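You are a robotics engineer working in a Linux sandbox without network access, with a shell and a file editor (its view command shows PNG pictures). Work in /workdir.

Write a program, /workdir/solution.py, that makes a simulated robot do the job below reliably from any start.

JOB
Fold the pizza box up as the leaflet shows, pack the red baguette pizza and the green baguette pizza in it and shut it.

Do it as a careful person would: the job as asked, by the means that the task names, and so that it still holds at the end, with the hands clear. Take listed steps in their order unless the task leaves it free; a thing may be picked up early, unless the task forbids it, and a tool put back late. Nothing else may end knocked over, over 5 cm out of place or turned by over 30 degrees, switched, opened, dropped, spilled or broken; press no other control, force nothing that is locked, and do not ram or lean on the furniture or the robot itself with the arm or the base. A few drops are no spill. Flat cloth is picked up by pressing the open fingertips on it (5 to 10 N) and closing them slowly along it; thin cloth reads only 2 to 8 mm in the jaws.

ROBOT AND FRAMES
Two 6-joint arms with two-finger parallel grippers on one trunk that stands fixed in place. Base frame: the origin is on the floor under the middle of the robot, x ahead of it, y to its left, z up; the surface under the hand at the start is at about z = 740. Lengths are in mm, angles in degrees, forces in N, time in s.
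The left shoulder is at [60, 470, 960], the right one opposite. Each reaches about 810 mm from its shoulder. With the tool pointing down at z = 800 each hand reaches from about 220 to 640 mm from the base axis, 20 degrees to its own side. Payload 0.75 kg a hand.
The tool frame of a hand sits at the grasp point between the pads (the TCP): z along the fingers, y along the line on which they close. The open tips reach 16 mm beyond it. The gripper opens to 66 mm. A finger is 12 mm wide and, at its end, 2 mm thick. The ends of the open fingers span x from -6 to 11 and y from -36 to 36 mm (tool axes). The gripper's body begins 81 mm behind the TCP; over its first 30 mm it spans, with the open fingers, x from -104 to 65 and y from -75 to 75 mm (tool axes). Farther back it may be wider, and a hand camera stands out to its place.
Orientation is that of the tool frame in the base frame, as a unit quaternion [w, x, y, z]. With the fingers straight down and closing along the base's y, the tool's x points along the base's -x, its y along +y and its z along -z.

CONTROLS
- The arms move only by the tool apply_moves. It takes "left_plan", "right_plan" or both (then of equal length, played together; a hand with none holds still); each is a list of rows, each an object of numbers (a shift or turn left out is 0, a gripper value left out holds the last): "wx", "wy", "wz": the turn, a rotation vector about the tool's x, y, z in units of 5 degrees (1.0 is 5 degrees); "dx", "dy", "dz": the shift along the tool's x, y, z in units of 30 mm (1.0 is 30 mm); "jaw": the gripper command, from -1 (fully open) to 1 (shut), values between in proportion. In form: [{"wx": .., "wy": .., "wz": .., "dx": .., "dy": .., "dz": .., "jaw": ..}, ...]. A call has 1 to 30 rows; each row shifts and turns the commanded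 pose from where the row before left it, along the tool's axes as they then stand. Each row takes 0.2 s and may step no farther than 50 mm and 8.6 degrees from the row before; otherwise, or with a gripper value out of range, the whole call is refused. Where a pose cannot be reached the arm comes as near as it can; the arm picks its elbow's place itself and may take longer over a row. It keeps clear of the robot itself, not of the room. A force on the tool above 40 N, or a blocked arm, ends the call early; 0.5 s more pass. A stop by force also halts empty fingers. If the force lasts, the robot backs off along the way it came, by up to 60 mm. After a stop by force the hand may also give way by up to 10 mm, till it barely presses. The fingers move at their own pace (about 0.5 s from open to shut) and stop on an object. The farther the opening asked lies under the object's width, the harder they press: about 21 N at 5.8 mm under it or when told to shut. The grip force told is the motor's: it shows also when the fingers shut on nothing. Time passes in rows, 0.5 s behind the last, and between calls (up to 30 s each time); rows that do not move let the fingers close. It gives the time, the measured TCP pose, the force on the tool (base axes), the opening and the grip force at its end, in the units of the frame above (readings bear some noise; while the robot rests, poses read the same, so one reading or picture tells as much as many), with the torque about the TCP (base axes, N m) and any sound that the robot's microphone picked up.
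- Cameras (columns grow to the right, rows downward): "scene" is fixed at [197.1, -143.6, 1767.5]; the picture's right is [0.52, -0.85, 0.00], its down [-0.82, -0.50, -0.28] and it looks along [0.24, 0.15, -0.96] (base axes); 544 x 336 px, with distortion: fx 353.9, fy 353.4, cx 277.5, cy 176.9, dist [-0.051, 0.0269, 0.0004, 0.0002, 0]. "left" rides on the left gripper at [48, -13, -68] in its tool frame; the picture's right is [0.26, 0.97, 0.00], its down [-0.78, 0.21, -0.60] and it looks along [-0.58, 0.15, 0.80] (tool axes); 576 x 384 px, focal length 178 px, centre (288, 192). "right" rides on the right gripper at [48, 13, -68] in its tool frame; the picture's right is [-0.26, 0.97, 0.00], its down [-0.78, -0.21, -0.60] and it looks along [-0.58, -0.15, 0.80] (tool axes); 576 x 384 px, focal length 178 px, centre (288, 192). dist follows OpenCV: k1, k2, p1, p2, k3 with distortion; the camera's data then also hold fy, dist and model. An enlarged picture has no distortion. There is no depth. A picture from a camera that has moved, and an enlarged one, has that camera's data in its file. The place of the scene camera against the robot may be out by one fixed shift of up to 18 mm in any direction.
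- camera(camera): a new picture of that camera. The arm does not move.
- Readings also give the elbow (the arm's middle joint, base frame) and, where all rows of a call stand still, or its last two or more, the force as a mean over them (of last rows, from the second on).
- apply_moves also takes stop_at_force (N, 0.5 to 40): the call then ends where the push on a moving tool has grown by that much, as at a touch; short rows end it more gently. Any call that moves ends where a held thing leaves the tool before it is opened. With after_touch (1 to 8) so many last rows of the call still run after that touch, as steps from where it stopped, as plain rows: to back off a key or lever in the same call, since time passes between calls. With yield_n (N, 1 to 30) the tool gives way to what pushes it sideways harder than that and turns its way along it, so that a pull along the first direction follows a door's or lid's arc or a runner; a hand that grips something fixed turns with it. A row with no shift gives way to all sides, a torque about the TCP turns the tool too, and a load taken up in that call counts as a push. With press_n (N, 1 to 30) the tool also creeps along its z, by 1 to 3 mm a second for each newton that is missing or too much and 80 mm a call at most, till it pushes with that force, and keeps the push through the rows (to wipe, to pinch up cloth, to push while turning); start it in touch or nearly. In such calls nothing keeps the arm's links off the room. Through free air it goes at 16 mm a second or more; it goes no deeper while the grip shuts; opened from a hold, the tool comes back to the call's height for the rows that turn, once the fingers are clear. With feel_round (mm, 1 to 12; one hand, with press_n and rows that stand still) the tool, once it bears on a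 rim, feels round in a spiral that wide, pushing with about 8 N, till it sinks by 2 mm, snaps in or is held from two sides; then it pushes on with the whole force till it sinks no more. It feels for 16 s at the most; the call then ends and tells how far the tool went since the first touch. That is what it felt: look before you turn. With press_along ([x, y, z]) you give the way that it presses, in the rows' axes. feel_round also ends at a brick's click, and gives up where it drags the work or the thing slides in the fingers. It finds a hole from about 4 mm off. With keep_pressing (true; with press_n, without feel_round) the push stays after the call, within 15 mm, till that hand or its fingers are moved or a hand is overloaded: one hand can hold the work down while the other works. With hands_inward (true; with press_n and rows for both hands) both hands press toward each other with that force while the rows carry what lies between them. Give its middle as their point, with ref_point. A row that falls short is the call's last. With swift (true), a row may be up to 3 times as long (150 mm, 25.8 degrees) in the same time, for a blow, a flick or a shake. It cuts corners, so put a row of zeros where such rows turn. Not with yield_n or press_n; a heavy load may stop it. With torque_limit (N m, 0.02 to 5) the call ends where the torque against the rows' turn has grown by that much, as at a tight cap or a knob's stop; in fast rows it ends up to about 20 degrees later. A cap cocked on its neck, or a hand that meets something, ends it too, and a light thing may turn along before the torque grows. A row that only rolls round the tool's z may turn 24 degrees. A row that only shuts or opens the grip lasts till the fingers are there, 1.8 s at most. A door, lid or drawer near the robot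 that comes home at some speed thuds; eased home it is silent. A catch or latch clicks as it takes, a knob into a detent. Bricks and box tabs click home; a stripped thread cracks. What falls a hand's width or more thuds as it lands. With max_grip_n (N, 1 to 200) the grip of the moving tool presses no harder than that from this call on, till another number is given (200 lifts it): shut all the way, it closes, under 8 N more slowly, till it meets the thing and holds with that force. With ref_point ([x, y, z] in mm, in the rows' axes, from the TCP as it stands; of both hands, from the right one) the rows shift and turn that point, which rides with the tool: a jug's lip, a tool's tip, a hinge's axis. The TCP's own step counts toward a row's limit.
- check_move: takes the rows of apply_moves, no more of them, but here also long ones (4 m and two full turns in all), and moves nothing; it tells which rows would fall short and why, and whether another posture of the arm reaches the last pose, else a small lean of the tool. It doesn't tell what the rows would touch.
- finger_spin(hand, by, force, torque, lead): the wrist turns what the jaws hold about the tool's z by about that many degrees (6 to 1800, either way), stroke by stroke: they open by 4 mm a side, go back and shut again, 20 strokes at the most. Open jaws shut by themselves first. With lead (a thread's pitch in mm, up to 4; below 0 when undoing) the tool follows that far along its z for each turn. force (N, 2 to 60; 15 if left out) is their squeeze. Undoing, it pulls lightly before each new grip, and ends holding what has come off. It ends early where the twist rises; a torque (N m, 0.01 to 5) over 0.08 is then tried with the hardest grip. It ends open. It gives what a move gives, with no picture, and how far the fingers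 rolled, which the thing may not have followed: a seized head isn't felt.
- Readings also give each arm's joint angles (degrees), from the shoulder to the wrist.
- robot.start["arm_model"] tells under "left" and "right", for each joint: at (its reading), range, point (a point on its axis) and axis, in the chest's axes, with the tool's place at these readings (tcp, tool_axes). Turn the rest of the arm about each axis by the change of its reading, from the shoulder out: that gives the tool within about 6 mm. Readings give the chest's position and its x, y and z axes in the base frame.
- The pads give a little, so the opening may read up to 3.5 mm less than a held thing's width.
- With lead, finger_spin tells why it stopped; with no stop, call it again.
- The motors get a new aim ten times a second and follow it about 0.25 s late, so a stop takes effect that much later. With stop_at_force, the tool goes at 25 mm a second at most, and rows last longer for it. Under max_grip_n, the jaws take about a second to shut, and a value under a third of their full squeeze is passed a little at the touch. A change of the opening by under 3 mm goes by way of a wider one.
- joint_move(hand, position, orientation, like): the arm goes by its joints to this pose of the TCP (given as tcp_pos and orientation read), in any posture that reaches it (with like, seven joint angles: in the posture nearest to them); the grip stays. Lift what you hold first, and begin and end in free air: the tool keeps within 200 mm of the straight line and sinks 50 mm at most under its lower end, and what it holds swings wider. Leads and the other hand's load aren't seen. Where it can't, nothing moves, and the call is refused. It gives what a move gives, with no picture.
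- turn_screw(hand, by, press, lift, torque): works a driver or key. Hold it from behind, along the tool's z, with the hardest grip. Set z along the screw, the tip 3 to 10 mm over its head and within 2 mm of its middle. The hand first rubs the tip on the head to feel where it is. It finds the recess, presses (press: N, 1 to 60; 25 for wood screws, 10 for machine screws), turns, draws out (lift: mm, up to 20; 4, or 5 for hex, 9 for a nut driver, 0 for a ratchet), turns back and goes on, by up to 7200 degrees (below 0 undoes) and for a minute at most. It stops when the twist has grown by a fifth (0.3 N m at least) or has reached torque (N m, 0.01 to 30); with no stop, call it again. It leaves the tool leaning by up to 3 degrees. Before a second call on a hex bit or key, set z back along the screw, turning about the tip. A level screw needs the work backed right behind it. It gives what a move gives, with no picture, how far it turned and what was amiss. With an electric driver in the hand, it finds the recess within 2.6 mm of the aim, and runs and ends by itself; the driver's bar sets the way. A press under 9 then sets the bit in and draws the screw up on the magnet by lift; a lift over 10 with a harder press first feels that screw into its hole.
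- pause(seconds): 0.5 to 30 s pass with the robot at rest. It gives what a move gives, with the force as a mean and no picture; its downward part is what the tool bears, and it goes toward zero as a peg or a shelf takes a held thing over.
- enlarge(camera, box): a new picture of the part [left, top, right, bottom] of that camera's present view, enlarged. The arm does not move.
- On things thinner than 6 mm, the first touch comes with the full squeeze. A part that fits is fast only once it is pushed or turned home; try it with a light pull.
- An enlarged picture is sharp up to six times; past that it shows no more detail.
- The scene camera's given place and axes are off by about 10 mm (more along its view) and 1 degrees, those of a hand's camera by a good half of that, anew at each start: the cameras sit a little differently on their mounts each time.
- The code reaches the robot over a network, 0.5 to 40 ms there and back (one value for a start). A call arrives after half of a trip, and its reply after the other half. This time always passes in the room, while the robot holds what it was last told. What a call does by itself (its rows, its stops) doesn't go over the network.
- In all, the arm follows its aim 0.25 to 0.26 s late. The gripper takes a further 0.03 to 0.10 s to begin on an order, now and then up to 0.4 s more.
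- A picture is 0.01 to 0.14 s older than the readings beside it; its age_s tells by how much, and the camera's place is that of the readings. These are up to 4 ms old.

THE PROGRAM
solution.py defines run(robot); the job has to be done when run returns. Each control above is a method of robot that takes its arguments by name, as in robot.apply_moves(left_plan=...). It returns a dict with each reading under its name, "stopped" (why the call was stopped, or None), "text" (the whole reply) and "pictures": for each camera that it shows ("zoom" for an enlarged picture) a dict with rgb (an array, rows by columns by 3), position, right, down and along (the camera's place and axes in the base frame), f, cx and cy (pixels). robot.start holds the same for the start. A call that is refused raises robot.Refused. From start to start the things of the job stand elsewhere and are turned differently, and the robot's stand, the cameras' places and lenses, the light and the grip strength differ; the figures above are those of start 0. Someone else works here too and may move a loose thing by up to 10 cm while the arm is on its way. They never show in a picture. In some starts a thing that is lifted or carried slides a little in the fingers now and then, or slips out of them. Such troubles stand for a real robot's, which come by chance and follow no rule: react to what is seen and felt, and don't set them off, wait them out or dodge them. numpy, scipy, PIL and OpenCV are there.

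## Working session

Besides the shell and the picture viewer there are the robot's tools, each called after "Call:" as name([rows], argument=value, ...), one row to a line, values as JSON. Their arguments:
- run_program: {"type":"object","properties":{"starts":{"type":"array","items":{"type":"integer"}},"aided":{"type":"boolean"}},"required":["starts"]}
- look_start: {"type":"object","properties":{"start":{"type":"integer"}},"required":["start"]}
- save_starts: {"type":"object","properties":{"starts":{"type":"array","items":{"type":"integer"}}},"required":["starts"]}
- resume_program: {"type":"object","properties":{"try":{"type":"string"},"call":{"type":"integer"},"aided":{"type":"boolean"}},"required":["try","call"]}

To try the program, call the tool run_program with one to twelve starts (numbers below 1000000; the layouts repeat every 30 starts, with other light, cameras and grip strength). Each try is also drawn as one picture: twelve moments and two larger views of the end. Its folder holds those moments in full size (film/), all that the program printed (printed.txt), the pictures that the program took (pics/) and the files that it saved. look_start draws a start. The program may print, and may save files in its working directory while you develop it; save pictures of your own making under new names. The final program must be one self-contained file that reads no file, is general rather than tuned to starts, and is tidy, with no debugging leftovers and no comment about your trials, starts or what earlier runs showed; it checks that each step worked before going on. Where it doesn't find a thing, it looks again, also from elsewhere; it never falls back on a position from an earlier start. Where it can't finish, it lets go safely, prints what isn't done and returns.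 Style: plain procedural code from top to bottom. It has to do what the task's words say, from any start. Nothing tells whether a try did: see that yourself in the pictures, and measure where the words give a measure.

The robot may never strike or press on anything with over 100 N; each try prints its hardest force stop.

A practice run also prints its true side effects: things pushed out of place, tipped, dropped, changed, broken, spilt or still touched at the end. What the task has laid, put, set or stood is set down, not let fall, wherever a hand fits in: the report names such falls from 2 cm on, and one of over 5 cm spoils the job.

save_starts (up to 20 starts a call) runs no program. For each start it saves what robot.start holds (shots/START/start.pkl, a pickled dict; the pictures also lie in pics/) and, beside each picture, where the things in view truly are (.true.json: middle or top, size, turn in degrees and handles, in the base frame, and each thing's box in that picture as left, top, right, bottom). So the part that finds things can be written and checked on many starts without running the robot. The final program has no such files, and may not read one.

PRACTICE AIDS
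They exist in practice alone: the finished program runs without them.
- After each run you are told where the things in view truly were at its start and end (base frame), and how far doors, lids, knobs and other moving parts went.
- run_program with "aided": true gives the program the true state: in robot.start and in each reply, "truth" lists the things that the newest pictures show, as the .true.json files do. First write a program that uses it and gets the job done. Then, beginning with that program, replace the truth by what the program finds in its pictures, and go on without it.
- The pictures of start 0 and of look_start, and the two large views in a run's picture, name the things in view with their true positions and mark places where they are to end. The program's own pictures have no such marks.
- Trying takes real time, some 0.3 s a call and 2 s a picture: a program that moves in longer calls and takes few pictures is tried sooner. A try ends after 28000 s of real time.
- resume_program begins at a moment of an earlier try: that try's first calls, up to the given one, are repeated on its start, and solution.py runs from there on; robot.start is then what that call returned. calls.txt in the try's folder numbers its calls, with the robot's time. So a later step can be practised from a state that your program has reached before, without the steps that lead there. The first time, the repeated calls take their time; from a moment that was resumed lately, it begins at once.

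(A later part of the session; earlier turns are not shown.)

```bash
cd /workdir; cat w/model.py; cat w/lf.py; cat w/sm.py; cat w/sm2.py
```

```text
# ---------------------------------------------------------------- the box's panels

def mirrored(half):
    return half + [(-u, v) for u, v in half[::-1]]


def make_panels():
    """For each panel: its parent, the middle of its crease, the way it lies from there, and its flat outline."""
    panels = {
        'base': (None, None, None, mirrored([(91.5, -96.5), (91.5, 96.5)])),
        'front wall': ('base', (0, -96.5), (0, -1), mirrored([(92.3, -150), (92.3, -96.5)])),
        'wall top': ('front wall', (0, -150), (0, -1), mirrored([(89, -156.6), (89, -150)])),
        'inner wall': ('wall top', (0, -156.6), (0, -1), mirrored(HALF_OUTLINE[1:7])),
        'back wall': ('base', (0, 96.5), (0, 1), mirrored([(92, 96.5), (92, 149.7)])),
        'lid': ('back wall', (0, 149.7), (0, 1), mirrored([(87.2, 149.7), (87.2, 333)])),
        'flap': ('lid', (0, 333), (0, 1), mirrored([(83, 333), (71, 378.5)]))}
    side = [(91.5, -93.3), (144.7, -93.3), (144.7, 93.3), (91.5, 93.3)]
    ear = [(143, 93.3), (143, 133), (133, 153), (95.2, 153), (95.2, 93.3)]
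    for s, where in ((-1, 'near'), (1, 'far')):
        panels[where + ' side'] = 'base', (s * 91.5, 0), (s, 0), [(s * u, v) for u, v in side[::s]]
        panels[where + ' wing'] = 'lid', (s * 87.2, 250), (s, 0), [(s * u, v) for u, v in HALF_OUTLINE[25:33][::s]]
        for f, end in ((-1, ' front ear'), (1, ' back ear')):
            panels[where + end] = where + ' side', (s * 119, f * 93.3), (0, f), [(s * u, f * v) for u, v in ear[::s * f]]
    return panels


PANELS = make_panels()


def family(name):
    """A panel and those that hang on it."""
    return [name] + [n for child in PANELS if PANELS[child][0] == name for n in family(child)]


def crease_frame(name, fold=None):
    """At the middle of a crease: x the way the panel would lie unfolded, z out of the parent's inner face."""
    parent, point, out, _ = PANELS[name]
    return ride(panel_pose(parent, fold), (vec(*point, CARD / 2), np.c_[vec(*out, 0), vec(-out[1], out[0], 0), UP]))


def panel_pose(name, fold=None):
    """Where a panel's flat coordinates lie now, or would lie with some folds changed."""
    parent, point, out, _ = PANELS[name]
    if parent is None:
        return S['box']
    R = turn(vec(out[1], -out[0], 0) * {**S['fold'], **(fold or {})}[name])
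    point = vec(*point, CARD / 2)
    return ride(panel_pose(parent, fold), (point - R @ point, R))


def carried(pose, points):
    return np.asarray(points, float) @ pose[1].T + pose[0]


def panel_dots(name, step=10):
    """Points all over a flat panel."""
    outline = np.float32(PANELS[name][3])
    low, high = outline.min(0), outline.max(0)
    us, vs = (np.linspace(a, b, int((b - a) / step) + 2) for a, b in zip(low, high))
    return np.array([(u, v, CARD / 2) for u in us for v in vs if cv2.pointPolygonTest(outline, (u, v), True) > -1])


DOTS = {name: panel_dots(name) for name in PANELS}


# ---------------------------------------------------------------- room to move in
# Hands, arms and obstacles are sets of balls: rows of x, y, z and radius.

FINGER = [(1.5, 1, 11, 5), (1, 5, -4, 10), (-7, 10, -22, 11), (9, 10, -22, 11), (-14, 16, -50, 15), (14, 16, -50, 15)]
PALM = ([(x, y, -86, 14) for x in (-6, 6) for y in (-62, -40, -20, 0, 20, 40, 62)]
        + [(x, y, z, 2) for x in (-17, 17) for y in (-74, 74) for z in (-74, -98)]
        + [(-5, 0, -118, 36), (42, 0, -135, 24), (-80, 0, -120, 26), (-100, 0, -122, 26), (0, 0, -165, 36)])
FINGERS = 2 * len(FINGER)
PIZZA = [(x, y, 8) for x in (-11, 11) for y in range(-60, 61, 15)]
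EASY = 12       # room to spare (mm or degrees) beyond which a plan gets no better
AMPLE = 8       # a merit that needs no bettering


def balls(h, q, opening):
    p, R, elbow, wrist = chain(ARM[h]['root'], q)
    hand = np.array([(x, s * (opening / 2 + y), z, r) for s in (1, -1) for x, y, z, r in FINGER]
                    + PALM + [(52, 13 * SIGN[h], -86, 15)])
    hand[:, :3] = carried((p, R), hand[:, :3])
    return np.r_[hand, np.c_[np.linspace(wrist, elbow, 6), np.full(6, 42)]]


def balls_now(h):
    return balls(h, ARM[h]['q'], S['reply'][h + '_opening'])


def whole_arm(h, q):
    upper = np.linspace(chain(ARM[h]['root'], q)[2], ARM[h]['root'] - UP * 60, 8)
    return np.r_[balls(h, q, 66), np.c_[upper, np.full(8, 50)]]


def other(h):
    return HANDS[1 - HANDS.index(h)]


def gap(a, b):
    return (cdist(a[:, :3], b[:, :3]) - a[:, 3:] - b[:, 3]).min()


def panel_balls(names, fold=None):
    dots = np.concatenate([carried(panel_pose(n, fold), DOTS[n]) for n in names])
    dots = dots[dots[:, 2] > TABLE + 4]
    return np.c_[dots, np.full(len(dots), 2)]


def low_things():
    pizzas = [np.c_[carried(pizza, PIZZA), np.full(len(PIZZA), 11)] for pizza in S['pizzas'].values()]
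    return np.concatenate([np.c_[S['clutter'], np.full((len(S['clutter']), 2), (TABLE + 7, 5))]] + pizzas)


def obstacles(without=()):
    """The box, less some panels, and the other things on the table."""
    box = panel_balls([n for n in PANELS if n == 'base' or n not in without])
    return np.concatenate([box, S['things']] + ([] if 'pizzas' in without else [low_things()]))


def off_plinth(body):
    x, _, z, r = body.T
    return (np.hypot(np.maximum(x - 178, 0), np.maximum(z - 840, 0)) - r).min()


def room(body, things):
    """How far balls are from the table, the robot's own plinth and the things."""
    return min((body[:, 2] - body[:, 3]).min() - TABLE, off_plinth(body), gap(body, things))


def rate(h, plan, things, spared):
    """Ease (under 0 if impossible), swept balls and first joint angles of a plan.

    A plan is a list of (pose, opening). The arm must stay clear of the things, the fingers only of the spared ones."""
    if max(np.linalg.norm(p - R[:, 2] * HAND_LENGTH - shoulder(h)) for (p, R), _ in plan) > 605:
        return -1, None, None
    steps = plan[:1]
    for (a, _), (b, opening) in zip(plan, plan[1:]):
        n = int(max(np.linalg.norm(b[0] - a[0]) / 70, np.linalg.norm(turn_of(a[1].T @ b[1])) / 20)) + 1
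        steps += [(between(a, b, k / n), opening) for k in range(1, n)] + [(b, opening)]
    q, ease, swept, qs = vec(0, 0, 90, 0, 60, 0), EASY, [], []
    for pose, opening in steps:
        q, margin = joints_for(h, pose, q)
        ease = min(ease, margin, abs(q[4]) - 8, 60 - np.abs(q - qs[-1]).max() if qs else EASY)
        if ease <= 0:
            return -1, None, None
        qs.append(q)
    for q, (_, opening) in zip(qs, steps):
        swept.append(balls(h, q, opening))
        fingers, arm = np.split(swept[-1], [FINGERS])
        ease = min(ease, room(arm, things) + 2, gap(fingers, spared) + 4, off_plinth(fingers) - 4)
        if ease <= 0:
            return -1, None, None
    return ease, np.concatenate(swept), qs[0]


def ranked(options, moving=(), touched=(), also=np.zeros((0, 4))):
    """Options are (hand, cost, plan, anything). Yields (merit, option, balls, joint angles), the best first.

    Postures from which a step has failed count for less."""
    found, things, spared = [], np.r_[obstacles(moving), also], np.r_[obstacles((*moving, *touched)), also]
    for option in sorted(options, key=lambda option: option[1]):
        while found and found[-1][0] >= EASY - option[1]:
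            yield found.pop()
        ease, swept, q = rate(option[0], option[2], things, spared)
        if ease > 0:
            ease -= sum(np.abs(q - failed).max() < 4 for failed in S['tried'])
            found = sorted(found + [(ease - option[1], option, swept, q)], key=lambda entry: entry[0])
    yield from found[::-1]


def choose(options, moving, touched=()):
    for entry in ranked(options, moving, touched):
        return entry
    raise Trouble(f'no hand can get at the {moving[0]}')


def backed_off(h, q, rise, back):
    """A posture higher up and back along the fingers, in a list that is empty if there is none."""
    p, R = pose_of(h, q)
    there, margin = joints_for(h, (p + UP * rise - R[:, 2] * back, R), q)
    return [there] if rise and margin > 2 and np.abs(there - q).max() < 60 else []


def travel(h, goal, opening):
    """Brings the hand to the goal's joint angles, round the box, the things and the other arm."""
    things, start = np.r_[obstacles(), balls_now(other(h)) + (0, 0, 0, 4)], ARM[h]['q']
    free = lambda q: room(balls(h, q, opening), things)
    enough, best = min(25, free(start) - 1, free(goal) - 1), (-np.inf, None)
    for middle, off in product(([], [ARM[h]['park']]), ((0, 0), (60, 0), (25, 60), (130, 0), (60, 110), (220, 0))):
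        way = swing(h, *backed_off(h, start, *off), *middle, *backed_off(h, goal, *off), goal, opening=opening)
        best = max(best, (min(free(q) for q, _, _ in way), way), key=lambda entry: entry[0])
        if best[0] >= enough:
            break
    if best[0] < min(enough, 3):
        raise Trouble(f'the {h} hand finds no free way')
    sweep(h, best[1] + [(goal, opening, None)])


def until(done, tries, what):
    """Counts the tries till something is done."""
    for k in range(tries):
        if done():
            return
        yield k
    if not done():
        raise Trouble(what)


def parked(h):
    return np.abs(ARM[h]['q'] - ARM[h]['park']).max() < 1


def park(*hands):
    for h in hands or sorted(HANDS, key=lambda h: -wanted(h)[0][2]):
        for k in until(lambda: parked(h), 5, f'the {h} hand cannot get clear'):
            ARM[h]['bias'] = np.zeros(6)
            with suppress(Trouble):
                shift(h, UP * 25 - wanted(h)[1][:, 2] * 10) if k else None
            with suppress(Trouble):
                travel(h, ARM[h]['park'], 66)


def placed(frame, point, R, y=0):
    """The pose with axes R that has the lowest end of the fingers, y from their middle, at a point. All in a frame."""
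    R = frame[1] @ R
    tip = vec(1.5 - 5.5 * np.clip(6 * R[2, 0], -1, 1), y, 16)
    return carried(frame, point) - R @ tip, R


def moved(pose, by):
    return pose[0] + by, pose[1]


def jaws_along_x(roll, lean, flip):
    """Fingers down and closing along x (the tool's y is flip * x), leaning about x, then rolled toward -x."""
    return rot_y(-roll) @ rot_x(lean) @ axes(-UP, vec(flip, 0, 0))
# lf.py RUN [first|second]: one line per lift
import sys,glob,re
for d in sorted(glob.glob(f'/workdir/runs/{sys.argv[1]}_start*')):
    cur=None
    for l in open(d+'/log.txt'):
        w=l.split()
        if not w: continue
        if w[0]=='BEGIN': cur=[d.split('start')[1],w[1],w[-1]] if w[2]=='lift' else None; first=False
        elif cur is None: continue
        elif re.match(r'c\d+$',w[0]):
            if len(sys.argv)<3 or (sys.argv[2]=='first')==first: print(' '.join(cur),'=>',' '.join(w[6:])[:24])
            cur=None
        elif w[0] in 'lr' and ' o ' in l:
            f=w[w.index('f')+1].split(','); o=w[w.index('o')+1]
            if w[1]=='landed': continue
            if w[1]=='level': first=True; cur=[x for x in cur if not x.startswith('L')]+['L'+w[3]]
            else: cur.append(f"{w[1][0] if w[1][0].isalpha() else ''}{o}/{max(abs(int(f[0])),abs(int(f[1])))},{f[2]}")
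        elif w[0]=='STOP': cur.append('STOP40' if '40 N' in l else 'left')
        elif 'slipped' in l: cur.append('SLIP')
        elif 'slid' in l: cur.append('SLID')
# sm.py RUN [starts]: one short line per attempt
import sys,glob,re
for d in sorted(glob.glob(f'/workdir/runs/{sys.argv[1]}_*')):
    if len(sys.argv)>2 and d.split('start')[-1] not in sys.argv[2:]: continue
    o=[]
    for l in open(d+'/log.txt'):
        l=l.rstrip()
        if re.match(r'c\d+ ',l): o.append(re.sub(r' +',' ',re.sub(r' -?\d+,-?\d+,-?\d+ q(9\d|8[5-9])| -?\d+,-?\d+,-?\d+(?= q)','',l) if ' drag' not in l else re.sub(r' q\d+','',l)))
        elif l.startswith(('   STOP','BEGIN','TRUE','check','  l ','  r ','{','cal')): pass
        else: o.append('['+l.strip().replace('the arm stopped: stopped in','').replace('the force on the tool passed its limit','F')[:70 if not l.startswith('EXC') else 300]+']')
    print(d.split('/')[-1],' | '.join(o))
# sm2.py RUN [starts]: only troubles and mismatches
import sys,glob,re
for d in sorted(glob.glob(f'/workdir/runs/{sys.argv[1]}_*')):
    if len(sys.argv)>2 and d.split('start')[-1] not in sys.argv[2:]: continue
    o=[]; pend=[]; n=0; qs=[]
    for l in open(d+'/log.txt'):
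        l=l.rstrip()
        if re.match(r'c\d+ ',l):
            n+=1; m=re.search(r' q(\d+)',l); qs+=[int(m[1])] if m else []
            if pend or '!' in l: o.append(re.sub(r' +',' ',re.sub(r' -?\d+,-?\d+,-?\d+ q\d+','',l))+(' ['+'; '.join(pend)+']' if pend else ''))
            pend=[]
        elif l.startswith(('BEGIN','TRUE','check','  l ','  r ','{','cal','PIZZAS','   z','   TEXT heard: click')): pass
        elif l.startswith(('EXC','END','DONE')): o.append(l[:70])
        else: pend.append(l.strip().replace('the arm stopped: stopped in','').replace('the force on the tool passed its limit','F').replace(' from the fingers','').replace('the ','')[:60])
    print(d.split('/')[-1],n,'ops q',min(qs,default=0),' | '.join(o))
```

```bash
cd /workdir; cat w/ed.py; python3 w/lf.py 088 first | cut -c1-150 | awk 'NR%2==0' | head -60
```

```text
class Ed:
    def __init__(s,f): s.p=f'/workdir/w/{f}.py'; s.s=open(s.p).read()
    def rep(s,a,b):
        assert s.s.count(a)==1,(s.s.count(a),a); s.s=s.s.replace(a,b); s.save()
    def cut(s,a,b,new):
        i=s.s.index(a); j=s.s.index(b,i); s.s=s.s[:i]+new+s.s[j:]; s.save()
    def save(s): open(s.p,'w').write(s.s)
0 67 fs L18 l52,5/1,7 g50,15/4,20 49,13/6,16 41,0/2,15 SLIP => 
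0 150 ns L39 l50,0/1,1 g47,10/3,14 37,0/5,22 SLIP => 
0 391 I L33 l51,6/0,6 g47,13/5,13 47,12/8,22 46,12/4,18 => I=5
0 607 nw L33 l44,4/1,7 g39,10/1,9 29,0/4,17 SLIP => 
0 702 flap L18 l44,4/2,8 g41,16/5,17 41,15/4,16 41,15/4,20 => flap=10
11 125 ns L31 l51,1/1,2 g48,14/3,15 48,14/10,24 48,14/3,15 => 
11 364 I L13 l49,3/4,4 g49,18/10,22 49,19/3,18 49,18/3,23 => I=6
11 574 nw L17 l44,5/1,5 g40,13/2,10 40,13/10,24 40,13/5,19 => nw=11
12 49 fs L15 l52,5/1,5 g51,19/7,21 50,18/9,15 50,17/3,20 => fs=9
12 152 ns L-13 l53,6/1,8 g49,18/3,14 49,18/9,20 49,18/5,18 => ns=9
12 520 fw L2 l45,5/1,6 g44,22/3,22 42,21/7,17 42,21/1,26 left => T=90 I=90 fw=8
12 639 nw L33 l45,4/1,2 g40,13/3,10 40,12/9,24 34,0/1,8 SLIP => nw=4
12 733 flap L-8 l47,8/1,11 g42,17/5,19 38,10/4,17 38,20/3,17 => flap=7
14 109 ns L18 l51,4/1,8 g48,8/3,11 45,10/9,25 41,0/1,13 SLIP => 
14 333 I L41 l49,2/1,4 g48,14/2,13 47,14/10,24 47,13/6,19 => I=5
14 596 nw L6 l45,7/1,9 g40,10/3,7 36,0/5,16 SLIP => 
14 630 nw L34 l43,0/2,2 g40,6/1,7 32,0/9,25 SLIP => 
14 666 nw L33 l43,0/0,5 g41,10/2,12 41,10/9,23 37,0/2,12 SLIP => nw=5
15 50 fs L7 l51,4/2,4 g50,16/3,19 50,14/6,15 50,32/2,18 => fs=11
15 297 I L43 l49,1/1,3 g46,9/2,16 46,9/9,23 46,9/2,15 => I=6
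15 568 nw L3 l46,8/3,16 g40,8/2,8 37,9/8,22 34,0/0,8 SLIP => 
15 673 flap L20 l45,10/2,12 g40,7/5,14 38,12/6,22 37,11/3,20 => flap=10
16 99 ns L34 l52,5/4,11 g50,16/4,16 50,16/5,17 48,10/5,19 => ns=10
16 482 fw L32 l44,6/2,7 g41,13/3,22 41,13/6,15 41,13/4,13 => T=90 I=90 fw=7
16 649 flap L17 l44,4/1,6 g42,14/5,20 37,0/1,13 SLIP => 
17 51 fs L23 l52,4/4,7 g50,13/3,20 50,13/6,14 50,13/4,17 => fs=9
17 304 I L7 l49,2/1,4 g47,10/4,15 47,10/9,22 47,10/3,17 => I=7
17 524 nw L33 l44,4/2,5 g39,7/2,5 33,0/8,22 SLIP => 
17 557 nw L1 l44,2/1,4 g40,9/2,9 40,9/7,23 37,0/1,11 SLIP => 
17 647 flap L33 l45,7/1,9 g42,13/4,17 40,8/4,16 40,19/3,18 => flap=7
19 115 fs L35 l52,7/2,8 g47,10/4,22 47,10/5,12 44,0/3,13 SLIP => 
19 323 I L39 l49,2/1,4 g48,16/3,17 48,16/10,24 48,15/5,17 => I=9
19 587 nw L33 l44,7/3,12 g41,13/2,11 42,13/6,25 41,13/2,14 => nw=11
20 49 ns L40 l51,2/1,2 g48,10/2,15 48,9/9,24 45,0/1,12 SLIP => 
20 134 fs L33 l52,4/3,7 g49,16/4,19 49,16/7,15 49,16/5,17 => fs=15
20 502 fw L9 l44,4/1,8 g41,14/7,18 41,15/3,12 37,0/1,17 SLIP => T=90 I=90
20 534 fw L-12 l44,5/1,7 g42,17/5,20 42,14/6,15 37,0/3,13 SLIP => 
20 568 fw L23 l44,5/0,8 g42,16/6,20 42,16/7,14 37,0/0,18 SLIP => fw=7 !fw:2/7
20 759 nw L7 l44,4/1,7 g41,13/2,13 40,0/1,12 SLIP => 
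20 794 nw L32 l43,0/1,1 g40,9/2,13 36,0/6,23 SLIP => 
20 828 nw L-1 l45,7/1,5 g41,10/3,10 37,0/6,16 SLIP => 
20 862 nw L40 l43,2/1,2 g39,8/1,9 36,0/5,20 SLIP => 
20 896 nw L30 l44,5/1,6 g40,10/2,10 40,9/8,19 37,0/2,12 SLIP => 
20 930 nw L36 l42,0/1,4 g39,7/1,8 33,0/7,23 SLIP => 
4 66 fs L11 l52,6/1,6 g49,13/6,21 49,13/4,12 44,0/2,12 SLIP => 
4 98 fs L38 l50,1/0,6 g48,10/6,20 48,10/4,12 44,0/1,13 SLIP => 
4 131 fs L33 l52,6/2,7 g49,16/5,19 48,13/6,15 43,0/3,12 SLIP => 
4 166 fs L-13 l51,4/0,6 g49,13/5,22 49,13/3,12 44,0/1,11 SLIP => 
4 203 fs L35 l51,4/1,6 g48,10/5,19 47,8/4,12 40,0/4,16 SLIP => 
7 49 fs L5 l53,5/3,7 g52,20/7,22 49,12/8,16 49,13/3,17 => fs=9
7 136 ns L38 l50,1/1,3 g47,10/3,10 36,0/9,25 SLIP => 
7 172 ns L-6 l52,4/1,6 g47,10/3,14 38,0/6,20 SLIP => 
9 50 fs L7 l52,4/2,6 g49,16/4,21 49,14/8,14 49,15/5,17 => fs=9
9 308 I L32 l49,2/2,4 g45,5/5,21 45,16/7,16 45,16/3,17 => I=6
9 671 nw L38 l43,2/1,2 g40,8/2,9 38,13/12,30 38,13/4,21 => nw=10
```

```bash
cd /workdir; for s in 0 9 11 12 14 15 16 17 19 20; do echo "== $s: $(grep '^TRUE' runs/088_start$s/log.txt | tail -1 | cut -c1-200)"; done; awk '/BEGIN .* wall/{p=1} p{print} /^c[0-9]+ wall/{p=0}' runs/088_start11/log.txt | tail -24 | cut -c1-130; awk '/BEGIN .* wall/{p=1} p{print} /^c[0-9]+ wall/{p=0}' runs/088_start15/log.txt | tail -14 | cut -c1-130
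```

```text
== 0: TRUE [374, 119, 741] 0.0 ns=90 fs=90? nfe=90? ffe=90? nbe=90 fbe=90 F=90? T=88? I=91? B=88 lid=94 nw=90 fw=92? flap=86?
== 9: TRUE [397, 86, 741] 0.0 ns=90? fs=89? nfe=90? ffe=90? nbe=94 fbe=88? F=90? T=83? I=96? B=38 lid=7 nw=89 fw=89 flap=62
== 11: TRUE [408, 98, 741] -9.0 ns=90? fs=90? nfe=90? ffe=90? nbe=90 fbe=90? F=90? T=81? I=98? B=88 lid=94? nw=90? fw=88? flap=86?
== 12: TRUE [404, 104, 741] -10.0 ns=90 fs=90? nfe=90? ffe=90? nbe=90 fbe=90 F=90? T=81? I=98? B=88 lid=94? nw=88 fw=90? flap=86?
== 14: TRUE [390, 120, 741] -11.0 ns=90? fs=90? nfe=90? ffe=90? nbe=90 fbe=90? F=90? T=81? I=98? B=88 lid=94? nw=89? fw=90? flap=86?
== 15: TRUE [380, 85, 741] 0.0 ns=90? fs=90? nfe=90? ffe=90? nbe=90 fbe=90? F=90? T=85? I=94? B=88 lid=94? nw=89? fw=88? flap=86?
== 16: TRUE [386, 100, 741] -1.0 ns=90? fs=89? nfe=90? ffe=90? nbe=91 fbe=91? F=90? T=90? I=89? B=38 lid=7 nw=88 fw=87 flap=62
== 17: TRUE [403, 80, 741] -2.0 ns=90? fs=90? nfe=90? ffe=90? nbe=90 fbe=90? F=90? T=91? I=89? B=88? lid=94? nw=88? fw=91? flap=86?
== 19: TRUE [384, 79, 741] -1.0 ns=90? fs=90? nfe=90? ffe=90? nbe=90 fbe=90? F=90? T=86 I=93? B=88 lid=94? nw=88? fw=90? flap=86?
== 20: TRUE [439, 80, 742] -6.0 ns=90? fs=89? nfe=90? ffe=90? nbe=93 fbe=94? F=90? T=90? I=89? fw=89
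  r  -2,-108,56 e 2,0,2 f -3,-7,5 o 66,0 T=27 I=23
  r  -2,-102,49 e 2,1,2 f -4,-6,7 o 66,0 T=47
  r  -2,-96,40 e 2,4,6 f -4,-4,6 o 56,1 T=80 I=21
  r  1,-86,39 e -1,2,1 f -3,-4,4 o 42,1 T=89 I=19
  r held 2,-85,39 e -1,1,1 f -2,-3,4 o 42,0 
  r  2,-81,35 e -1,0,-4 f -3,-2,4 o 39,1 T=96 I=21
  r  3,-81,30 e -2,-1,-6 f -3,-5,7 o 35,3 ffe=90 I=33
   STOP 468 row 2 (right hand): the held thing left the tool
  r  4,-84,20 e -4,0,-2 f -2,-3,4 o 29,2 nfe=90 F=89 I=54
  r  2,-85,16 e -2,-1,-1 f 1,-3,4 o 26,5 I=60
  r shut 2,-89,16 e -2,-1,-3 f 4,4,3 o 18,24 T=82 I=84
  r shut 1,-90,15 e -1,-3,-5 f 4,6,3 o 16,17 T=77 I=92
  r shut -1,-93,13 e 1,0,-4 f -1,-3,4 o 10,16 T=70 I=108
  r shut 0,-94,12 e 0,1,-4 f -2,-1,1 o 8,24 
   TEXT heard: click, click
  r eased 0,-93,11 e 0,0,-3 f 1,1,5 o 9,7 T=80 I=100
  l 4 -75,-98,59 e -2,2,1 f 0,0,7 o 0,22 
  l 13 -75,-99,58 e -2,2,1 f -2,-1,11 o 0,22 
  l 21 -78,-100,56 e 2,4,3 f 3,-3,16 o 0,22 F=90
  l 26 -79,-102,56 e 2,5,4 f -3,1,24 o 0,22 t1 
  l held -79,-102,56 e 2,5,4 f -1,-1,25 o 0,22 t1 
check (np.float64(0.846275290095818), np.float64(0.8494963098228759), array([0.2, 0. , 0. ]))
TRUE [391, 99, 742] 0.0 ns=90? fs=90? nfe=90? ffe=90? nbe=98 fbe=93? F=90? T=80? I=99?
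c443 wall r7 388,99,0 q95 F=90 T=81 I=100 nfe=90 ffe=90
  r  -13,-89,47 e 0,-3,-3 f -1,1,1 o 30,0 
  r  -13,-90,31 e 1,-2,-1 f 0,1,0 o 30,0 
  r  -15,-94,13 e 2,3,5 f -2,-3,0 o 30,0 
   TEXT heard: click, click
  r shut -15,-94,12 e 2,5,2 f -6,-9,2 o 8,33 
  r eased -14,-94,12 e 2,0,2 f 0,3,3 o 9,9 
  l 4 74,-96,58 e 2,-2,1 f 0,0,6 o 0,23 
  l 13 74,-96,58 e 2,-1,2 f 2,0,13 o 0,23 
  l 21 74,-96,58 e 2,-1,2 f 1,-1,20 o 0,23 
  l 26 74,-96,58 e 2,-2,2 f -2,1,25 o 0,23 T=82 I=98
  l held 74,-96,57 e 2,-1,3 f -1,2,25 o 0,23 T=86 I=95
check (np.float64(0.918936321427293), np.float64(0.9328546264615449), array([-0.5,  0.1, -0.1]))
TRUE [404, 107, 742] 1.0 ns=89? fs=90? nfe=90? ffe=90? nbe=90 fbe=94? F=90? T=85? I=94?
c460 wall r9 403,108,1 q89 T=76
```

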